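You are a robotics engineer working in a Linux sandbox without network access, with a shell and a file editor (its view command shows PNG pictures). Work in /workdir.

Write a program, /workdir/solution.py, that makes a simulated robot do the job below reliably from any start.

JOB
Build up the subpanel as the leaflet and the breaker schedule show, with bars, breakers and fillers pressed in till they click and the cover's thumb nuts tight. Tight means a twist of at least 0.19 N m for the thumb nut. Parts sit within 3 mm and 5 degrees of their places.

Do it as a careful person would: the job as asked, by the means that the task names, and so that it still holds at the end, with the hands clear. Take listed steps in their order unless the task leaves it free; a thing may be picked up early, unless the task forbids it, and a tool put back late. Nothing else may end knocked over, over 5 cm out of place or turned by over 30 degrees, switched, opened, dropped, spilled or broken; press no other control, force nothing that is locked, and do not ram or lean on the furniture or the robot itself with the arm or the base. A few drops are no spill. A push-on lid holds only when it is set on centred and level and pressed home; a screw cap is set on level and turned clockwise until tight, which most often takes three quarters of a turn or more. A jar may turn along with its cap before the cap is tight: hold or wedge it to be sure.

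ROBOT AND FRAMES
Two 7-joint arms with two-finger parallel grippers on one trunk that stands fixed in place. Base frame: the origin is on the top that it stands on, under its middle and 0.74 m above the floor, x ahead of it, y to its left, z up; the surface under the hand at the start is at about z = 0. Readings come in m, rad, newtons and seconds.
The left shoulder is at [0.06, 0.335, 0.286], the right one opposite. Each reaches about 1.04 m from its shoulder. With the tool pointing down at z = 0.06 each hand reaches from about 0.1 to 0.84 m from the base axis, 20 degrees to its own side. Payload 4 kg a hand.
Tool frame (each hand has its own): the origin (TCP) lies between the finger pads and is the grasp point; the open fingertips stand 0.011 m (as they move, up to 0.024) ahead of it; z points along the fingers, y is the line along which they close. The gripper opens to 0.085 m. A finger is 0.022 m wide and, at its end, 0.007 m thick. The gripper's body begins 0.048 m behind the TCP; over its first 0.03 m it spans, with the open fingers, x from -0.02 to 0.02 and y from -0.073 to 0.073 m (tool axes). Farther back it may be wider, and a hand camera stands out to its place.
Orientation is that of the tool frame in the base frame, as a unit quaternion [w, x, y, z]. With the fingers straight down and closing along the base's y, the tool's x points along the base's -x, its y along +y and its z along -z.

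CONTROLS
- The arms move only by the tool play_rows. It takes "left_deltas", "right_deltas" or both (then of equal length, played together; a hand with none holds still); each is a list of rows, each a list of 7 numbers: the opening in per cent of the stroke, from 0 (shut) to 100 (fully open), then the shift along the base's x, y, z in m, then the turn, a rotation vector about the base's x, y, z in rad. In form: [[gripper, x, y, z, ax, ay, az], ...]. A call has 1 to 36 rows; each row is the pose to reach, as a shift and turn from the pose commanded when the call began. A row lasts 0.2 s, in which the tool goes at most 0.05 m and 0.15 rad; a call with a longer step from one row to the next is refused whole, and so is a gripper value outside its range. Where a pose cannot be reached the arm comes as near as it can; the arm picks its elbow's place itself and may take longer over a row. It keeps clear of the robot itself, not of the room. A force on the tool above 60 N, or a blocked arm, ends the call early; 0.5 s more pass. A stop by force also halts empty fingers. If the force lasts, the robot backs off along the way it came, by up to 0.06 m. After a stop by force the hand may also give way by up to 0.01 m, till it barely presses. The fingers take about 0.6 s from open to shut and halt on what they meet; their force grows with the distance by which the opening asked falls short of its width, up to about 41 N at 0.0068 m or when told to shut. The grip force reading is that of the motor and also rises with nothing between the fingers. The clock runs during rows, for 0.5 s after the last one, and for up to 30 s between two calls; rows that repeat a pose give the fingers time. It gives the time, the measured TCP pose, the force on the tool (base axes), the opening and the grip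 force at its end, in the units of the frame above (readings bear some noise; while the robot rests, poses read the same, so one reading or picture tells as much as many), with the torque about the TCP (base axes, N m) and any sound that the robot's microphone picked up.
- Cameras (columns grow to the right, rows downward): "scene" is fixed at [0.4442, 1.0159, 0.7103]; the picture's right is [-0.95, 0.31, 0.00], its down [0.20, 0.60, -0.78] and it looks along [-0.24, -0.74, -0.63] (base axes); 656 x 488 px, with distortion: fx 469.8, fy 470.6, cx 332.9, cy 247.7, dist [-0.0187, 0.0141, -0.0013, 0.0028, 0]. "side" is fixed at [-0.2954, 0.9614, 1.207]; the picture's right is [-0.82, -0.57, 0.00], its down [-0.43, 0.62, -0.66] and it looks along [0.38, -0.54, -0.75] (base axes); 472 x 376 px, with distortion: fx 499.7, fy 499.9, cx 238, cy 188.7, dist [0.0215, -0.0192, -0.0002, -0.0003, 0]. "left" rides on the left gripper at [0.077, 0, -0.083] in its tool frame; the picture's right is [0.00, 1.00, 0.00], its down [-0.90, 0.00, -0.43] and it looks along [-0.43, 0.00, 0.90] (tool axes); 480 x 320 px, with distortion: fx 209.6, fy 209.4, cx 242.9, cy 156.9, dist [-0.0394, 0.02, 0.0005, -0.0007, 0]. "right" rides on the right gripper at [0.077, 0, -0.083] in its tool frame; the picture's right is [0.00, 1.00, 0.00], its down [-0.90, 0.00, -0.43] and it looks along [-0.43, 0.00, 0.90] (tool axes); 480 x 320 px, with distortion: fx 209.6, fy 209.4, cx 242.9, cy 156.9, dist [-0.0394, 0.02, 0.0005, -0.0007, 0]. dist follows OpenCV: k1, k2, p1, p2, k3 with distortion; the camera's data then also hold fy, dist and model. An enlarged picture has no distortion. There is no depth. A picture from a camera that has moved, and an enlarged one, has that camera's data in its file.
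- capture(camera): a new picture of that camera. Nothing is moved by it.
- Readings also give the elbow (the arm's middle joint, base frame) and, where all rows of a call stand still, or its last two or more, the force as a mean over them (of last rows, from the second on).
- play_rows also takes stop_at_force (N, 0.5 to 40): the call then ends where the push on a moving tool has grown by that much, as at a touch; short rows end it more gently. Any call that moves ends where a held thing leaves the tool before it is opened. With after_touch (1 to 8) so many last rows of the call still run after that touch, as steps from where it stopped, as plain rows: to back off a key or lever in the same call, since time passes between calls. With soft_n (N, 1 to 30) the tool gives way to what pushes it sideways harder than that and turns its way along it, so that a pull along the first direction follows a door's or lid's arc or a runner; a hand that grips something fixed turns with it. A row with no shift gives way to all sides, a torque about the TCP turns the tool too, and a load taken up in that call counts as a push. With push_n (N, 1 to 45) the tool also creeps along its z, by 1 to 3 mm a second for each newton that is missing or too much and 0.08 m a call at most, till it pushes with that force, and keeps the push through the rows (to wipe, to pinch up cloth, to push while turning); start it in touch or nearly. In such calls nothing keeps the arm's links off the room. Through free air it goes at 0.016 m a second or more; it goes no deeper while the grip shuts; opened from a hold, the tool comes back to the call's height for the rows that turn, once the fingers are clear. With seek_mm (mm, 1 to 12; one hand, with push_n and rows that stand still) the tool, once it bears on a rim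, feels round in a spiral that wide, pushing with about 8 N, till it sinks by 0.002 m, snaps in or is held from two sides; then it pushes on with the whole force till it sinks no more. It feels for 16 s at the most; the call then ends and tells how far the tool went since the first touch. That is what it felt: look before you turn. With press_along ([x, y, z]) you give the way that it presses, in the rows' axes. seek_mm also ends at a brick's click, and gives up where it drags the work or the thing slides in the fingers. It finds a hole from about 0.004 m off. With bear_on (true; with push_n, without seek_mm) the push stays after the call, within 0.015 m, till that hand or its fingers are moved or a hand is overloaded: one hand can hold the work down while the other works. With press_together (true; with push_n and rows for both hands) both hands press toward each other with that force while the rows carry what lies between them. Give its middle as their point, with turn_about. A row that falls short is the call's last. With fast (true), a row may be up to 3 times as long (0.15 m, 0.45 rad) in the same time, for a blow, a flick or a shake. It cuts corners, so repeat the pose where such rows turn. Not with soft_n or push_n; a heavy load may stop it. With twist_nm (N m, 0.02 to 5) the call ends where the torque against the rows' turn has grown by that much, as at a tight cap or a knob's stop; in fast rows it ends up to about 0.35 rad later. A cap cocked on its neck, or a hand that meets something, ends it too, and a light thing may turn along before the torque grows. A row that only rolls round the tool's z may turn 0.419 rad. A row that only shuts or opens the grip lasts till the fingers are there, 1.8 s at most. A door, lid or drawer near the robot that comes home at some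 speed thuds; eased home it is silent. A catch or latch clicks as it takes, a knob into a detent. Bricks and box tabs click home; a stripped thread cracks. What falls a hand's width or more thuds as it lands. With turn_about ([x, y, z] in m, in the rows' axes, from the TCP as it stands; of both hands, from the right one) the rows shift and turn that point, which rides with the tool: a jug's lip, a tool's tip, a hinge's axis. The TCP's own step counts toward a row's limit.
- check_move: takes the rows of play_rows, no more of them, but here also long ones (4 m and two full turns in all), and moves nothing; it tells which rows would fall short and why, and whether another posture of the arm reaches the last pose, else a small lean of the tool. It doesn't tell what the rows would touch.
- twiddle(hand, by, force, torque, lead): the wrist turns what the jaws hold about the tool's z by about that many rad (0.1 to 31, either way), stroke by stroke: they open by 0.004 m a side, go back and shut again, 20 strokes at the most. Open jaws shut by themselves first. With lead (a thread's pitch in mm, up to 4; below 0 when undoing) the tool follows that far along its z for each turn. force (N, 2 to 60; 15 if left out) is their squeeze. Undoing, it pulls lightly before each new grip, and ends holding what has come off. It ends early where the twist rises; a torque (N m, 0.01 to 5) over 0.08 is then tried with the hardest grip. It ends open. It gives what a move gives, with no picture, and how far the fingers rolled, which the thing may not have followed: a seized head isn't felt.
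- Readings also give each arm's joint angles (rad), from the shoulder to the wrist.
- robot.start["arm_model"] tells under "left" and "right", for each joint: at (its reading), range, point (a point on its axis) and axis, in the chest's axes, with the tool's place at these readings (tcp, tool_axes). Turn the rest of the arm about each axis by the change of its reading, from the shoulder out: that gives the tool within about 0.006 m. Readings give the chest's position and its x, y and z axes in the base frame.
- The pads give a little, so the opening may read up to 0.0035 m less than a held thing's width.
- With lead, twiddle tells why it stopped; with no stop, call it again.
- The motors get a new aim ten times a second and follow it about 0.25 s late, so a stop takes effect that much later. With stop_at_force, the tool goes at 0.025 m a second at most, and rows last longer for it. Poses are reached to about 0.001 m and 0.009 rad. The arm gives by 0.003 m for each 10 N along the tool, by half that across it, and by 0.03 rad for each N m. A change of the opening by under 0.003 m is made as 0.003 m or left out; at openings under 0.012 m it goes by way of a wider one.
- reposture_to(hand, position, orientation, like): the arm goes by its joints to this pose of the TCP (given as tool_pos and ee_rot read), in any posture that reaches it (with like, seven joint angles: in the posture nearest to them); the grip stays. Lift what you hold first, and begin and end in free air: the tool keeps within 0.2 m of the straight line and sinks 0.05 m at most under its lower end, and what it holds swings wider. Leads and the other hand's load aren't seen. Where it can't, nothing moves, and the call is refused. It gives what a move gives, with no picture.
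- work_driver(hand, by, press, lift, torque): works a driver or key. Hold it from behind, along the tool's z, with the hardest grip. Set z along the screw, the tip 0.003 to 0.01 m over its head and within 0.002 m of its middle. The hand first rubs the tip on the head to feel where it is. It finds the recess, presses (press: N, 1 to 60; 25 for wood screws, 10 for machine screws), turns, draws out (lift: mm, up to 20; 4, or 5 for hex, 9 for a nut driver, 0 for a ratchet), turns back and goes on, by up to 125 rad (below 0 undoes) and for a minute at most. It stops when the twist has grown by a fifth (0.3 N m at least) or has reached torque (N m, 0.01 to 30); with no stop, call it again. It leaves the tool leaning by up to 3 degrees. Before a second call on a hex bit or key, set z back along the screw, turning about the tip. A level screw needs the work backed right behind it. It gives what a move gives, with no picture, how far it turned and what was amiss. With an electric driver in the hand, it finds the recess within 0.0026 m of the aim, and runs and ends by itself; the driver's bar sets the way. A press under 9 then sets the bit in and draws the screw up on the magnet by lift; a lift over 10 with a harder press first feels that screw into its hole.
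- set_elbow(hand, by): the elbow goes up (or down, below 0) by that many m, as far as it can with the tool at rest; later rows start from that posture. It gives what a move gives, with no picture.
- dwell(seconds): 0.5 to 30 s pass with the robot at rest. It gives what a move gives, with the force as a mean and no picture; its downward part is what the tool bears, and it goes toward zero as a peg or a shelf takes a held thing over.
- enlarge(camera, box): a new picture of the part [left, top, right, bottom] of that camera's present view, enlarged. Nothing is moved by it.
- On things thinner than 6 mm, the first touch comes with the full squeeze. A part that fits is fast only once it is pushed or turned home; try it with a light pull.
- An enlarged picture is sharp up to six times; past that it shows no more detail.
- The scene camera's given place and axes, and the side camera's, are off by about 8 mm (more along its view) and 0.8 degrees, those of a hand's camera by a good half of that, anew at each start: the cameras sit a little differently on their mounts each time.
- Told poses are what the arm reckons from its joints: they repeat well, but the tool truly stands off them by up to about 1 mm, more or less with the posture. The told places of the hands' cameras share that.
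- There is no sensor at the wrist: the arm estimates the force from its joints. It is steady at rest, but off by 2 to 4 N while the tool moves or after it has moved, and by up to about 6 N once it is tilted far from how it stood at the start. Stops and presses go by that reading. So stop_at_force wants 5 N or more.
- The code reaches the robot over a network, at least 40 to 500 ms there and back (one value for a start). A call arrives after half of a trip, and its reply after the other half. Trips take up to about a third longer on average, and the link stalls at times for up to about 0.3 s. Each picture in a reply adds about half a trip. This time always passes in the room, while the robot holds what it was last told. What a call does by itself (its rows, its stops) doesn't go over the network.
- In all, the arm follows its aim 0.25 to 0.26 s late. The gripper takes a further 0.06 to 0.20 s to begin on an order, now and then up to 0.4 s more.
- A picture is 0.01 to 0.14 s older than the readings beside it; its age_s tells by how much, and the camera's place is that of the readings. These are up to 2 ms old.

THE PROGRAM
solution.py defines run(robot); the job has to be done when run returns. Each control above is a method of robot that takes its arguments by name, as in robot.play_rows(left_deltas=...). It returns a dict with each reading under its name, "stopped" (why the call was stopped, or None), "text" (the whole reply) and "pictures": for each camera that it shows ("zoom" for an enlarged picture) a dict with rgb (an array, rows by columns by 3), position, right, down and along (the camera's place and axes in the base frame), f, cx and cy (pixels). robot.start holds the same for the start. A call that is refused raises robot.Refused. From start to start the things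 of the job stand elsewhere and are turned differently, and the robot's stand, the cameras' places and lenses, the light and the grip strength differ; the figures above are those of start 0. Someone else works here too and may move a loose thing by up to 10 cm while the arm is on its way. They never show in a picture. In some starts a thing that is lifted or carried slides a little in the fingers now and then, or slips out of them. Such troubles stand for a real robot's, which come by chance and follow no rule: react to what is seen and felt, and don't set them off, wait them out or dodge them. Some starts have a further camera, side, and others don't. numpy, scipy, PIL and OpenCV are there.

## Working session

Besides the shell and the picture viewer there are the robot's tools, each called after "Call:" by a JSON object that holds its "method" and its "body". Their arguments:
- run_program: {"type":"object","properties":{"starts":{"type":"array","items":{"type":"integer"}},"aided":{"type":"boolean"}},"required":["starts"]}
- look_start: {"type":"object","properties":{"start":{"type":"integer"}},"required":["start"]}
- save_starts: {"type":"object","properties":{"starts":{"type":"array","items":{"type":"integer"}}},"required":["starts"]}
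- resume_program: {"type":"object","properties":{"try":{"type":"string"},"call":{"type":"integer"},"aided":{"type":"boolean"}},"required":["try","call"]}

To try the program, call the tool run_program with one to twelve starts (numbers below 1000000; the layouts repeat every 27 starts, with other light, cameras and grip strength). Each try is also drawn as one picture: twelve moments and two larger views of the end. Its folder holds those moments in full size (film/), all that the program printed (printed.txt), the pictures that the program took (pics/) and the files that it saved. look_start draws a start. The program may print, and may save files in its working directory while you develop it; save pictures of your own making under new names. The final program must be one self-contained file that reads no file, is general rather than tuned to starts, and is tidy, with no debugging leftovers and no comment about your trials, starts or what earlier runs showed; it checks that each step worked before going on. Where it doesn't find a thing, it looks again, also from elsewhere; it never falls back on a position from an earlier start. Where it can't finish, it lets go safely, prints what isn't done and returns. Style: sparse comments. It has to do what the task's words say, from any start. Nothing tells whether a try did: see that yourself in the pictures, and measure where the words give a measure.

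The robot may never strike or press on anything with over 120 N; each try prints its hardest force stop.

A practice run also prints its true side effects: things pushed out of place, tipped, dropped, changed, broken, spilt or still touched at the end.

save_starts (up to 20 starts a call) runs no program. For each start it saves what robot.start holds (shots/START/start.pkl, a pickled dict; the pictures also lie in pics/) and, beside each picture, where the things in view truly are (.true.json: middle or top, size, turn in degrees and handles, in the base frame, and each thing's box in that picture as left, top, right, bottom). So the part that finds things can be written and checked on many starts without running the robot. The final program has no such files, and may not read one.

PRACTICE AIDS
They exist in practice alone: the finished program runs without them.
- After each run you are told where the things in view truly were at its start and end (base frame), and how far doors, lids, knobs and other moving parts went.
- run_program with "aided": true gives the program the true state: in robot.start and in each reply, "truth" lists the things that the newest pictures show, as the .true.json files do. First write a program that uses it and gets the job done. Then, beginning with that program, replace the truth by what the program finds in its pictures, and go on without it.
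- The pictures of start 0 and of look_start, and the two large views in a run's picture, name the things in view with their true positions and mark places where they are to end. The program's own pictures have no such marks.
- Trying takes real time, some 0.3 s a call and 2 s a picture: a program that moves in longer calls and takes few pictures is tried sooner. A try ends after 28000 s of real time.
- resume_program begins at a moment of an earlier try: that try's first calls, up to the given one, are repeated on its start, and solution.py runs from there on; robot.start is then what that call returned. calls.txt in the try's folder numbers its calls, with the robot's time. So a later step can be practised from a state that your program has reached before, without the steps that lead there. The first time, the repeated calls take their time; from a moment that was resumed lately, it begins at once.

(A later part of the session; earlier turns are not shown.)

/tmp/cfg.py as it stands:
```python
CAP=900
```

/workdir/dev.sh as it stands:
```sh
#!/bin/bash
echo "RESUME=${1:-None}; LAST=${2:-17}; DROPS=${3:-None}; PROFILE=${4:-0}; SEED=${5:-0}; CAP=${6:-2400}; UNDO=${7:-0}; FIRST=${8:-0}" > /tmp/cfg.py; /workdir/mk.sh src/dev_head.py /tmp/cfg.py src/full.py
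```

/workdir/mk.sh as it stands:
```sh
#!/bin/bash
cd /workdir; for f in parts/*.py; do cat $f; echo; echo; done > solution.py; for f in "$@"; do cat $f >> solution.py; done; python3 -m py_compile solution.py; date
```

```bash
cd /workdir; cat parts/70_build*; cat src/dev_head.py src/full.py; ls runs/035_start143 runs/036_start143
```

```text
# ---------------------------------------------------------------- building up

TIGHT, THREAD = 0.36, 1.0
# How far above its seat a part that has found its way in may come to rest.
REST_GAPS = {'single': 0.0035, 'double': 0.0035, 'bar': 0.0042, 'filler': 0.0043, 'entry': 0.003, 'cover': 0.0018,
             'nut': 0.0085}


class Builder(Handler):
    """Seating the parts, step by step."""

    def look_at_box(self, arm):
        blockers = [(arm.load.part.shape, arm.tool @ arm.load.pose)] if arm.load else []
        view = arm.picture((40, 0, 440, 267))
        found = refit(self.table.built, arm.box, view, BOX_SEEN, BOX_LOST, 0.012, blockers=blockers)
        arm.box = found.pose
        return found

    def clicks(self):
        """The latches heard to catch since the last part was done, less those heard to let go."""
        return self.sounds['snap'] - self.sounds['pop']

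    def press(self, arm, force, **options):
        self.move(arm, [arm.tool], rest=8, push_n=force, press_along=[0, 0, -1], **options)

    def press_home(self, arm, clicks):
        """Presses until so many clicks are counted."""
        for force in (35, 45):
            if self.clicks() < clicks:
                self.press(arm, force)

    def lower(self, arm, goal, seek):
        """Lines the held part up over its seat, lowers it and presses it home; tells whether it went in."""
        kind = arm.load.part.kind
        height = max(HOVER - goal[2, 3], 0.045)
        self.reach(arm, arm.box @ goal @ inverse(arm.load.pose), height)
        self.look_at_load(arm)
        if kind != 'cover':
            self.look_at_box(arm)
        tool = self.target = arm.box @ goal @ inverse(arm.load.pose)
        aside = arm.box[:3, 0] * MM * (1 if kind in BREAKERS else np.sign(goal[0, 3]) * (kind == 'filler'))
        self.move(arm, [shifted(tool, height * Z + aside)], 0.02, rest=1)
        clicks, snaps, level = self.clicks(), self.sounds['snap'], tool[2, 3] + REST_GAPS[kind]
        if self.feel(arm, [shifted(tool, 0.009 * Z + aside), shifted(tool, 0.007 * Z)]):
            self.feel(arm, [tool], 0.002)
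        if seek and arm.tool[2, 3] > level and self.clicks() <= clicks:
            self.press(arm, 10, seek_mm=4)
        inside = arm.tool[2, 3] < level
        if kind in PRESSES and arm.tool[2, 3] < level + 0.002 * seek:
            self.press_home(arm, clicks + 1)
        elif kind == 'entry' and inside:
            self.press(arm, 15)
        return self.clicks() > clicks or inside and (kind not in BREAKERS or self.sounds['snap'] > snaps)

    def tamp(self, part, seat, clicks):
        """Presses on top of a part in its seat, with empty fingers."""
        for _, (arm, grasp, goal) in ranked(Planner(self, part, seat).ways_in(PRESSES[part.kind]))[:2]:
            hold, arm.grip = inverse(self.table.box) @ goal @ grasp.tool, grasp.width
            try:
                self.reach(arm, arm.box @ hold, 0.06)
                self.look_at_box(arm)
                self.move(arm, [shifted(arm.box @ hold, height * Z) for height in (0.06, 0.03)], 0.02)
                self.feel(arm, [arm.box @ hold])
                self.press_home(arm, clicks)
                self.rise(arm, 0.06)
                return
            except Trouble as trouble:
                print('Trouble:', trouble)

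    def secure(self, part, seat):
        """Presses on the new part, then on its neighbours if a latch has let go; tells whether all have clicked."""
        own = [(part, seat)] * (part.kind in PRESSES)
        others = sorted(self.latched, key=lambda other: np.linalg.norm(other[1] - seat)) if self.sounds['pop'] else []
        for suspect in own + others + own:
            if self.clicks() < len(own):
                self.tamp(*suspect, len(own))
        return self.clicks() >= len(own)

    def screw_on(self, arm):
        """Turns the nut that stands on its stud till it is tight; one that does not run down is taken off again."""
        load, arm.load, start, turned = arm.load, None, arm.tool, 0
        # A leaning hand rolls askew to the nut, so it takes short strokes.
        leaning = start[2, 2] > -0.999
        for _ in range(100 if leaning else 7):
            reply = arm.call('twiddle', hand=arm.name, by=0.7 if leaning else 30, lead=THREAD, torque=TIGHT)
            turned += reply['fingers rolled']
            arm.set_grip(load.width + PLAY)
            if 'twist' in str(reply['stopped']) and 20 < turned < 60:
                return True
            if 'twist' in str(reply['stopped']) or 'hard' in str(reply['stopped']) or turned > 60:
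                break
            tool = shifted(start, -turned / (2 * np.pi) * THREAD * MM * Z)
            if leaning:
                self.feel(arm, [tool @ pose(turn(-0.35 * Z))], 0.02)
            else:
                self.rise(arm, 0.045)
                self.reach(arm, tool, 0.045)
                self.feel(arm, [tool])
        for _ in range(4):
            reply = arm.call('twiddle', hand=arm.name, by=-30, lead=-THREAD)
            if abs(arm.opening - load.width) < 0.0045:
                arm.load, arm.grip = load._replace(origin=None), 0
                break
            if reply['stopped']:
                break
        return False

    def seat(self, arm, goal):
        """Puts the held part into its seat and makes it fast; goal is that pose in the box."""
        part, built = arm.load.part, self.table.built
        for attempt in range(3):
            if self.lower(arm, goal, seek=attempt > 0) or not self.feel(arm, [shifted(arm.tool, 0.03 * Z)]):
                break
        else:
            raise Trouble(f'the {part.name} does not go into its seat')
        if part.kind == 'nut':
            fast = self.screw_on(arm)
            self.rise(arm)
        else:
            self.let_go(arm)
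            self.rise(arm)
            fast = part.kind in PRESSES or self.inspect(arm, part, goal)
        self.table.built = built.joined(part.shape, goal)
        if not (fast and self.secure(part, goal)):
            self.table.built = built
            raise Trouble(f'the {part.name} is not fast in its seat', apply(arm.box, goal[:3, 3]))
        self.latched += [(part, goal)] * (part.kind in PRESSES)
        self.needed[part.name] -= 1
        self.sounds.clear()

    def inspect(self, arm, part, goal):
        """Whether the part is seen in its seat."""
        T = arm.box @ goal
        view = arm.close_up(part.shape, T, 0.02)
        found = refit(part.shape, T, view, (0.001,) * 3 + (0.01,) * 3, (0.005,) * 3 + (0.1,) * 3, 0.008,
                      [(self.table.built, arm.box)])
        self.inspected = found
        return found.support > 0.4 and np.abs(apply(found.pose - T, part.shape.corners)).max() < 0.004

    def choose(self, name, seat):
        """The part to move next with its planner, what to do and how; a neighbour in the way goes first."""
        parts = sorted((part for part in self.table.parts if part.name == name),
                       key=lambda part: np.linalg.norm(part.centre - self.table.box[:3, 3]) - (part.pose[2, 2] > 0.97)
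                       - 2 * (part.score < SURE))
        for part in parts:
            planner = Planner(self, part, seat)
            way = planner.next_move(part.pose)
            if way:
                return part, planner, *way
        for part in parts:
            jam = part.centre if Planner(self, part, seat).seatings else apply(self.table.box, seat[:3, 3])
            others = sorted((other for other in self.table.parts if other is not part and other.kind != 'cover'
                             and np.linalg.norm(other.centre - jam) < 0.25),
                            key=lambda other: np.linalg.norm(other.centre - jam))[:5]
            if others and Planner(self, part, seat, others).next_move(part.pose):
                count = next(k for k in range(1, 6) if Planner(self, part, seat, others[:k]).next_move(part.pose))
                for other in others[:count][::-1]:
                    planner = Planner(self, other)
                    way = planner.set_aside(other.pose, lambda T: np.linalg.norm(T[:3, 3] - jam) > 0.25)
                    if way:
                        return other, planner, *way
        if not parts:
            raise Trouble(f'no {name} is seen')
        self.table.forget(parts[0])
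        raise Trouble(f'there is no way to take the {name}', parts[0].centre)

    def bring(self, name, seat):
        """Moves a part of that name until it is fast in the seat."""
        for _ in range(9):
            part, planner, action, move = self.choose(name, seat)
            if action == 'drag':
                self.drag(move.arm, part, move.grasp, move.goal)
                continue
            if action == 'seat' and part.kind == 'cover':
                self.backdrops.pop('cover', None)
                self.reach(move.arm, move.goal @ move.grasp.tool, 0.045)
                self.look_at_box(move.arm)
            self.pick(move.arm, part, move.grasp)
            if action == 'pass':
                _, meeting, grasp = planner.meeting(move.arm, move.grasp)
                self.hand_over(move.arm, meeting, grasp)
                action, move = planner.after_pass(self.other(move.arm), grasp)
            if action == 'seat':
                self.seat(move.arm, inverse(self.table.box) @ move.goal)
                return
            self.set_down(move.arm, move.goal)
        raise Trouble(f'the {name} does not get nearer to its seat')

    def free_hands(self):
        for arm, _ in itertools.product(self.arms, range(3)):
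            try:
                if arm.load:
                    self.put_down(arm)
            except (Trouble, arm.robot.Refused) as trouble:
                print('Trouble:', trouble)

    def find_again(self, name, place, attempt):
        """Looks around place, in the box, on the cover, at what is new on the table, and last over all of it."""
        searches = [lambda: self.search_on('box'), lambda: self.search_on('cover'),
                    lambda: self.take_stock(self.survey(attempt + 2)), self.search_oddities]
        if place is not None:
            self.look_around(place)
            searches[2:2] = self.search_oddities, lambda: self.search(self.arm_for(place), place * (1, 1, 0), 0.1)
        for search in searches:
            if self.missing()[name]:
                search()

    def install(self, name, place):
        """One step of the leaflet, tried again after each trouble unless the same one keeps coming."""
        seat, troubles, look_at = pose(p=np.array(place) * MM), Counter(), None
        self.remember('box', BOX, self.table.box)
        while troubles.total() < 14 and max(troubles.values(), default=0) < 5:
            try:
                self.find_again(name, look_at, troubles.total())
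                self.bring(name, seat)
                return True
            except Trouble as trouble:
                print(f'Trouble with the {name}:', trouble)
                troubles[str(trouble)] += 1
                look_at = trouble.place
                self.free_hands()
        return False


def run(robot):
    builder, open_steps = Builder(robot), list(STEPS)
    try:
        builder.get_bearings()
        while open_steps and builder.install(*open_steps[0]):
            open_steps.pop(0)
    except (Trouble, robot.Refused) as trouble:
        print('Trouble:', trouble)
    builder.free_hands()
    for arm in builder.arms * 2:
        try:
            builder.park(arm)
        except (Trouble, robot.Refused) as trouble:
            print('Trouble:', trouble)
    print('Not done: ' + ', '.join(name for name, _ in open_steps) if open_steps else 'The subpanel is built up.')


import pickle, time as _time, os as _os, sys as _sys, traceback as _tb
np.set_printoptions(precision=2, suppress=True, linewidth=200)
class Recorder:
    def __init__(s, robot, first=0):
        s._r=robot; s.t0=_time.time(); s.start=robot.start; s.Refused=robot.Refused; s.log=[]; s.truth=robot.start.get('truth'); s.t_robot=0; s.n=first; s.trace=open('trace.txt','w',buffering=1)
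        if not first: pickle.dump(robot.start,open('start.pkl','wb'))
    def note(s,*a): print('   ',*a,file=s.trace)
    def __getattr__(s,name):
        if name.startswith('_'): raise AttributeError(name)
        def f(**k):
            if _time.time()-s.t0>CAP: raise SystemExit('dev time cap')
            t=_time.time(); fr=_sys._getframe(1); stack=[]
            while fr and len(stack)<8:
                if fr.f_code.co_name not in ('call','follow','move','picture','wrapped','run','<module>','<listcomp>') and 'solution' in fr.f_code.co_filename: stack.append(fr.f_code.co_name)
                fr=fr.f_back
            try: r=getattr(s._r,name)(**k)
            except s.Refused as e:
                s.log.append((name,k,str(e))); print(s.n,name,'REFUSED',e,file=s.trace); raise
            s.t_robot+=_time.time()-t; s.n+=1
            if r.get('truth'): s.truth=r['truth']
            d=dict(r); d['pictures']={c:{a:b for a,b in p.items() if a!='rgb'} for c,p in r.get('pictures',{}).items()}; d['dt']=_time.time()-t; d['n']=s.n
            s.log.append((name,k,d))
            h=k.get('hand') or k.get('camera') or ('left' if 'left_deltas' in k else 'right')
            line=f"{s.n} {r.get('time_s',0):.0f}s {name[:4]} {h[0]} {'<'.join(stack[:3])}"
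            if h+'_tool_pos' in r and name!='enlarge':
                line+=f" p{(np.array(r[h+'_tool_pos'])*1000).round(1)} F{np.array(r[h+'_wrist_force']).round(0)} w{r[h+'_grip_width']*1000:.1f}"
            extra={a:b for a,b in r.items() if not a.startswith(('left_','right_','chest')) and a not in ('time_s','text','pictures','truth') and 'joints allow' not in a and b}
            print(line,extra or '',file=s.trace); return r
        return f
    def dump(s): pickle.dump(s.log,open('log.pkl','wb'))
_View=View
_os.makedirs('views',exist_ok=True)
class View(_View):
    def __init__(s,z,a):
        _View.__init__(s,z,a); s.d=dict(z,hand=a.name,tool=a.tool,opening=a.opening,call=a.robot.n,error=a.camera_error,wood=a.wood)
        pickle.dump(s.d,open(f'views/{a.robot.n}.pkl','wb')); s.n=a.robot.n; s.d=None
def upgrade(s):
    if not isinstance(s.planes,list): s.planes=np.split(s.planes,s.first[1:]); s.balls=np.array([ball(x) for x in s.solids])
def save_state(c,tag):
    robot=c.arms[0].robot
    st=dict(n=robot.n,readings={k:v for k,v in c.arms[0].readings.items() if k.startswith(('left_','right_'))},
        arms=[{k:v for k,v in vars(a).items() if k not in('robot','readings','load','sounds')} for a in c.arms],
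        table={k:v for k,v in vars(c.table).items() if k not in('parts','built','phantoms')},parts=[(p.kind,p.name,p.pose,p.score) for p in c.table.parts],
        built=vars(c.table.built),rest={k:v for k,v in vars(c).items() if k in ('needed','done')})
    st['table']['clutter']=st['table']['clutter'].astype(np.float16)
    import gzip
    pickle.dump(st,gzip.open(f'state_{tag}.pkl','wb',1)); robot.note('STATE',tag,'at call',robot.n)
def load_state(cls,robot,path):
    import gzip
    st=pickle.load(gzip.open(path,'rb')); c=cls.__new__(cls); c.arms=[]; c.barred=[]; c.backdrops={}; c.sounds=Counter()
    robot=Recorder(robot,st['n']) if robot is not None else None
    for d in st['arms']:
        a=Arm.__new__(Arm); vars(a).update(d); a.robot=robot; a.readings=st['readings']; a.load=None; a.sounds=c.sounds; c.arms.append(a)
    c.table=Table.__new__(Table); vars(c.table).update(st['table']); c.table.clutter=c.table.clutter.astype(np.float32)
    c.table.posts=[(p[0],p[-1]) for p in c.table.posts]; c.table.phantoms=[]; c.table.familiar=getattr(c.table,"familiar",cv2.dilate(c.table.strange.astype(np.uint8),disc(5))>0); c.table.parts=[Part(*p) for p in st['parts']]; c.table.built=Shape.__new__(Shape); vars(c.table.built).update(st['built']); upgrade(c.table.built); vars(c).update(st['rest'])
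    return c,robot
def spy(cls,name,after):
    f=getattr(cls,name)
    def wrapped(s,*a,**k):
        before=dict(parts=list(s.table.parts),load=[x.load for x in s.arms],box=[x.box for x in s.arms],poses=[x.pose for x in a if isinstance(x,Part)])
        try: r=f(s,*a,**k)
        except Trouble as e: r=e
        try: after(s,a,r,before)
        except Exception as e: s.arms[0].robot.note('SPY ERROR',name,repr(e))
        if isinstance(r,Trouble): raise r
        return r
    setattr(cls,name,wrapped)
def dpose(A,B,R=np.eye(3)):
    s=step_between(A,B); return np.r_[s[:3]@R*1000,np.degrees(s[3:]@R)].round(1)
FITS=[]
NAMES={'cable entry':'entry','subpanel cover':'cover','double breaker':'double','single breaker':'single','neutral bar':'bar','ground bar':'bar','filler plate':'filler','thumb nut':'nut'}
def _rec(robot,kind,T,prior=None):
    FITS.append((robot.n,kind,T,prior,robot.truth)); pickle.dump(FITS,open('fits.pkl','wb'))
def _true(robot,kind,T):
    tr=robot.truth; tr=tr['things'] if isinstance(tr,dict) else tr or []
    c=apply(T,SHAPES[kind].centre); t=min((t for t in tr if NAMES.get(t['name'])==kind),key=lambda t:np.linalg.norm(c-t['centre']),default=None)
    return f"true-est {((t['centre']-c)*1000).round(1)} z{t['centre'][2]} tilt {t['tilt']} yaw {t['yaw']}" if t else ''
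def _load(s,a,r,b):
    arm=a[0]; i=s.arms.index(arm)
    if isinstance(r,Trouble): arm.robot.note('load lost',r); _rec(arm.robot,b['load'][i].part.kind,arm.tool@b['load'][i].pose); return
    T=arm.tool@arm.load.pose
    arm.robot.note('load moved',dpose(b['load'][i].pose,arm.load.pose),r,_true(arm.robot,arm.load.part.kind,T)); _rec(arm.robot,arm.load.part.kind,T,arm.tool@b['load'][i].pose)
def _box(s,a,r,b):
    arm=a[0]; i=s.arms.index(arm)
    if isinstance(r,Trouble): arm.robot.note('box lost',r); _rec(arm.robot,'box',arm.box); return
    arm.robot.note('box moved',dpose(b['box'][i],arm.box),'support %.2f'%r.support); _rec(arm.robot,'box',r.pose,b['box'][i])
def _sight(s,a,r,b):
    a[0].robot.note('sight',a[1].name,dpose(b['poses'][0],a[1].pose),r if isinstance(r,Trouble) else 'score %.2f'%a[1].score,_true(a[0].robot,a[1].kind,a[1].pose)); _rec(a[0].robot,a[1].kind,a[1].pose,b['poses'][0])
def _inspect(s,a,r,b):
    arm,part,goal=a[:3]; T=arm.box@goal
    if isinstance(r,Trouble): arm.robot.note('inspect',r); return
    ok,r=r,s.inspected; arm.robot.note('inspect',ok,part.name,dpose(T,r.pose),'support %.2f'%r.support,'| seat',_true(arm.robot,part.kind,T)); _rec(arm.robot,part.kind,r.pose,T)
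def _lower(s,a,r,b):
    a[0].robot.note('lower',r,'gap %.1f'%((a[0].tool-s.target)[2,3]*1000) if hasattr(s,'target') else '')
def _choose(s,a,r,b):
    s.arms[0].robot.note('choose',r if isinstance(r,Trouble) else (r[0].name,r[0].centre.round(3),r[2],r[3].arm.name))
def _stock(s,a,r,b):
    s.arms[0].robot.note('stock missing',dict(s.missing()),[(p.name[:2],*(p.centre*1000).round().astype(int).tolist(),float(round(p.score,2))) for p in s.table.parts if p not in b['parts']])
def _secure(s,a,r,b):
    if s.sounds['pop'] or not r: s.arms[0].robot.note('secure',r,dict(s.sounds))
for _n,_f in dict(secure=_secure,look_at_load=_load,look_at_box=_box,sight=_sight,inspect=_inspect,lower=_lower,choose=_choose,take_stock=_stock).items(): spy(Builder,_n,_f)
_ff=find_fallen
def find_fallen(name,views,masks,table,area):
    place=TABLE.point(*np.argwhere(area).mean(0))
    robot=views[0].arm.robot; t=_time.process_time(); part=_ff(name,views,masks,table,area)
    pickle.dump(dict(name=name,views=[v.n for v in views],ref=next((b[0].n for b in CELLS[0].backdrops.values() if np.abs(b[0].tool-views[0].tool).max()<0.015),None),place=place,box=table.box,built=vars(table.built),parts=[(p.kind,p.name,p.pose,p.score) for p in table.parts],found=part and (part.pose,part.score),truth=robot.truth),open(f'fallen_{robot.n}.pkl','wb'))
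    robot.note('fallen',name,'%.0fs'%(_time.process_time()-t),*((apply(inverse(table.box),part.centre)*1000,'up',part.pose[2,:3],'support %.2f'%part.score,_true(robot,part.kind,part.pose)) if part else ['not found']))
    if part: _rec(robot,part.kind,part.pose)
    return part
CELLS=[]
_print=print
def print(*a,**k):
    _print(*a,**k)
    if not k and ROBOT: ROBOT[0].note('PRINT',*a)
ROBOT=[]
_run=run
def run(robot):
    global Builder, STEPS
    t=_time.time(); B=Builder; first=globals().get('FIRST',0)
    if RESUME:
        c,robot=load_state(B,robot,RESUME[0]); first=RESUME[1]; c.get_bearings=lambda: None
        c.latched=[(Part(KINDS[n],n,np.eye(4),2),pose(p=np.array(p)*MM)) for n,p in STEPS[:first] if KINDS[n] in PRESSES]
    else:
        robot=Recorder(robot); c=B(robot)
    CELLS.append(c); ROBOT.append(robot); ALL=STEPS; STEPS=STEPS[first:LAST]; Builder=lambda robot: c; install=c.install
    def step(name,place):
        k=ALL.index((name,place)); save_state(c,k); robot.note('STEP',k,name); return install(name,place)
    c.install=step
    import cProfile,pstats; prof=cProfile.Profile() if PROFILE else None
    if DROPS: inject(c,robot)
    try: prof.runcall(_run,robot) if prof else _run(robot)
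    finally:
        if prof: prof.dump_stats('prof.bin')
        robot.note('cpu',round(_time.process_time()))
        robot.dump(); robot.note('real',round(_time.time()-t),round(robot.t_robot))

def inject(c,robot):
    """Dev only: lets go of the part on its way over the box, once in each of the steps in DROPS."""
    rng=np.random.default_rng(int(abs(c.arms[0].readings['left_tool_pos'][0])*1e5)+SEED); lower=c.lower; install=c.install; todo=[]
    def step(name,place):
        k=_ALL.index((name,place)); todo[:]=[k]*list(DROPS).count(k)
        done=install(name,place); robot.note('RESULT',k,name,done); _print('RESULT',k,name,done)
        if not done:
            c.needed[name]-=1
            for p in [p for p in c.table.parts if p.fallen]: c.table.parts.remove(p); c.table.built=c.table.built.joined(p.shape,inverse(c.table.box)@p.pose)
        return True
    def drop(arm,goal,seek):
        if not todo: return lower(arm,goal,seek)
        todo.pop(); c.park(c.other(arm))
        if SEED>=100:
            T=shifted(arm.box@goal@inverse(arm.load.pose),max(HOVER-goal[2,3],0.045)*Z); c.reach(arm,T,0); name=arm.load.part.name
            top=max(HOVER-goal[2,3],0.045); h=rng.uniform(0.3,1)*top; s=h/0.05
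            P=nudged(shifted(T,(h-top)*Z),np.r_[rng.normal(size=2)*0.002*s,0,rng.normal(size=2)*0.05*s,rng.normal()*0.02*s],T[:3,3]+(h-top-0.02)*Z)
            c.feel(arm,[P]); w=arm.load.width; arm.load=None; arm.set_grip(w+0.006); place=arm.tool[:3,3]; c.rise(arm,0.05)
            raise Trouble(f'the {name} DROPPED {len(todo)}',place)
        T=shifted(arm.box@goal@inverse(arm.load.pose),max(HOVER-goal[2,3],0.045)*Z)
        poses=arm.spaced(c.route(arm,T),0.045); margin=0.1 if arm.load.part.kind=='cover' else 0.01
        ks=[k for k,P in enumerate(poses[:-1]) if c.table.in_box(P[:3,3],margin) and k>0] or [len(poses)-2]
        k=rng.choice(ks); poses=poses[:k+2]; start=arm.tool[:3,3]
        if len(poses)>36: arm.follow(poses[:-20],0.045); poses=poses[-20:]
        rows=arm.rows(poses); name=arm.load.part.name; arm.grip=min(STROKE,arm.load.width+0.02); arm.load=None
        for r in rows[-2:]: r[0]=100*arm.grip/STROKE
        arm.call('play_rows',**{arm.name+'_deltas':rows}); back=start-arm.tool[:3,3]
        raise Trouble(f'the {name} DROPPED',arm.tool[:3,3]+back*0.03/max(0.15,np.linalg.norm(back)))
    c.install=step; c.lower=drop
_ALL=list(STEPS)
if globals().get('UNDO'):
    _call=Arm.call; _once=[1]
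    def _fake(s,control,**k):
        r=_call(s,control,**k)
        if control=='twiddle' and _once: _once.clear(); r=dict(r,stopped='twist (FAKE)')
        return r
    Arm.call=_fake
runs/035_start143:
calls.txt
film
film.png
printed.txt
solution.py
trace.txt
views

runs/036_start143:
calls.txt
film
film.png
printed.txt
solution.py
trace.txt
views
```

```bash
cd /workdir; tail -5 runs/035_start143/trace.txt runs/036_start143/trace.txt | cut -c1-220; cat src/t29.py; (OMP_NUM_THREADS=1 timeout 500 python3 src/t29.py runs/034_start136 runs/034_start150 > /tmp/a.txt 2>&1 &  OMP_NUM_THREADS=1 timeout 500 python3 src/t29.py runs/034_start143 runs/034_start152 > /tmp/b.txt 2>&1; wait); cat /tmp/a.txt /tmp/b.txt | cut -c1-400
```

```text
# replay get_bearings on recorded views; memory and results
import sys,resource; args=sys.argv[1:]; sys.argv=sys.argv[:1]
exec(open('/workdir/src/offline.py').read()); cv2.setNumThreads(1)
def rss():
if len(args)==1: print('base',rss())
for d in args:
    st=pickle.load(open(d+'/start.pkl','rb')); c=Builder(Fake(st)); tr=st['truth']; tr=tr['things'] if isinstance(tr,dict) else tr
    L=[l for l in open(d+'/trace.txt') if ' enla ' in l or 'STATE' in l]; L=L[:next((i for i,l in enumerate(L) if 'STATE' in l or 'remember' in l),len(L))]
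    def view(n):
        p=pickle.load(open(f'{d}/views/{n}.pkl','rb')); f=FakeArm(p['hand']); f.tool,f.opening=p['tool'],p['opening']; v=View(p,f); v.arm=c.arms[p['hand']=='right']; return v
    S=[int(l.split()[0]) for l in L if 'look' in l]; O=[int(l.split()[0]) for l in L if 'look' not in l]
    def survey(k):
        V=[view(n) for n in S] if k==0 else []
        for a in c.arms if V else []: a.wood=wood_tone([v for v in V if v.arm is a][-10:])
        return V
    c.survey=survey; c.view_from=lambda a,T: view(O.pop(0)) if O else None; c.remember=lambda *a:None
    for a in c.arms: a.follow=lambda *a:None
    t0=time.time(); c.get_bearings()
    def err(p): return min([np.linalg.norm(p.centre-t['centre']) for t in tr if KIND.get(t['name'])==p.kind],default=0)
    P=c.table.parts
    print(d[5:],len(S),'%.0fs'%(time.time()-t0),rss(),(c.table.box[:3,3]*1000).round(1),'miss',dict(c.missing()),'mean %.3f'%np.mean([p.score for p in P]),[(p.name,round(float(p.score),2),'ok' if err(p)<0.008 else 'BAD') for p in P if p.score<SURE or (err(p)>0.008 and p.kind!='nut')],'clutter',int((c.table.clutter>0).sum()),flush=True)
034_start136 30 60s 181/58/peak 240 [318.5 -80.5   0.8] miss {} mean 1.578 [('ground bar', 1.21, 'ok'), ('60 A breaker', 1.17, 'ok')] clutter 251966
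034_start150 34 67s 197/58/peak 255 [ 320.2 -281.6   -1.1] miss {} mean 1.542 [] clutter 230668
034_start143 34 89s 157/58/peak 254 [ 319.9 -279.2   -0.5] miss {'thumb nut': 1} mean 1.467 [('15 A breaker', 1.34, 'ok'), ('ground bar', 1.31, 'ok'), ('20 A breaker', 1.3, 'ok'), ('neutral bar', 1.3, 'ok'), ('cable entry', 1.26, 'ok')] clutter 229087
034_start152 28 76s 192/58/peak 269 [321.4  18.8  -0.3] miss {'60 A breaker': 1} mean 1.383 [('10 A breaker', 1.31, 'ok'), ('20 A breaker', 1.28, 'ok'), ('20 A breaker', 1.27, 'ok'), ('20 A breaker', 1.25, 'ok'), ('ground bar', 1.24, 'ok'), ('15 A breaker', 1.21, 'ok'), ('15 A breaker', 1.15, 'ok')] clutter 262339
tail: option used in invalid context -- 5
```

```bash
cd /workdir; ./dev.sh None 17 None 0 0 5400 0; tail -n 6 runs/036_start143/trace.txt | cut -c1-200; df -h /workdir | tail -1
```

```text
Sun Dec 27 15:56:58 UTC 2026
984 0s chec r probe {'right hand would fall short': "row 22, 23, 24, 25, 26, 27, 28, 29, 30, 31, 32, 33, 34, 35 (row 22: the arm would meet the robot's body; short by 0.004 m and 0.0 rad; no clear pos
985 2414s play r travel p[ 170.9 -234.2  249.4] F[-0.  1. -0.] w36.5 
986 2416s play r set_grip p[ 171.1 -234.5  249.4] F[-1.  1. -0.] w36.5 
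987 0s chec r probe {'right hand would fall short': "row 28, 29, 30, 31, 32, 33, 34, 35 (row 28: the arm would meet the robot's body; short by 0.004 m and 0.0 rad; no clear posture reaches the last po
988 0s chec r probe {'right hand would fall short': "row 22, 23, 24, 25, 26, 27, 28, 29, 30, 31, 32, 33, 34, 35 (row 22: the arm would meet the robot's body; short by 0.004 m and 0.0 rad; no clear pos
989 0s chec r probe {'right hand would fall short': "row 22, 23, 24, 25, 26, 27, 28, 29, 30, 31, 32, 33, 34, 35 (row 22: the arm would meet the robot's body; short by 0.004 m and 0.0 rad; no clear pos
/dev/vda        252G  9.8G   72G  13% /
```

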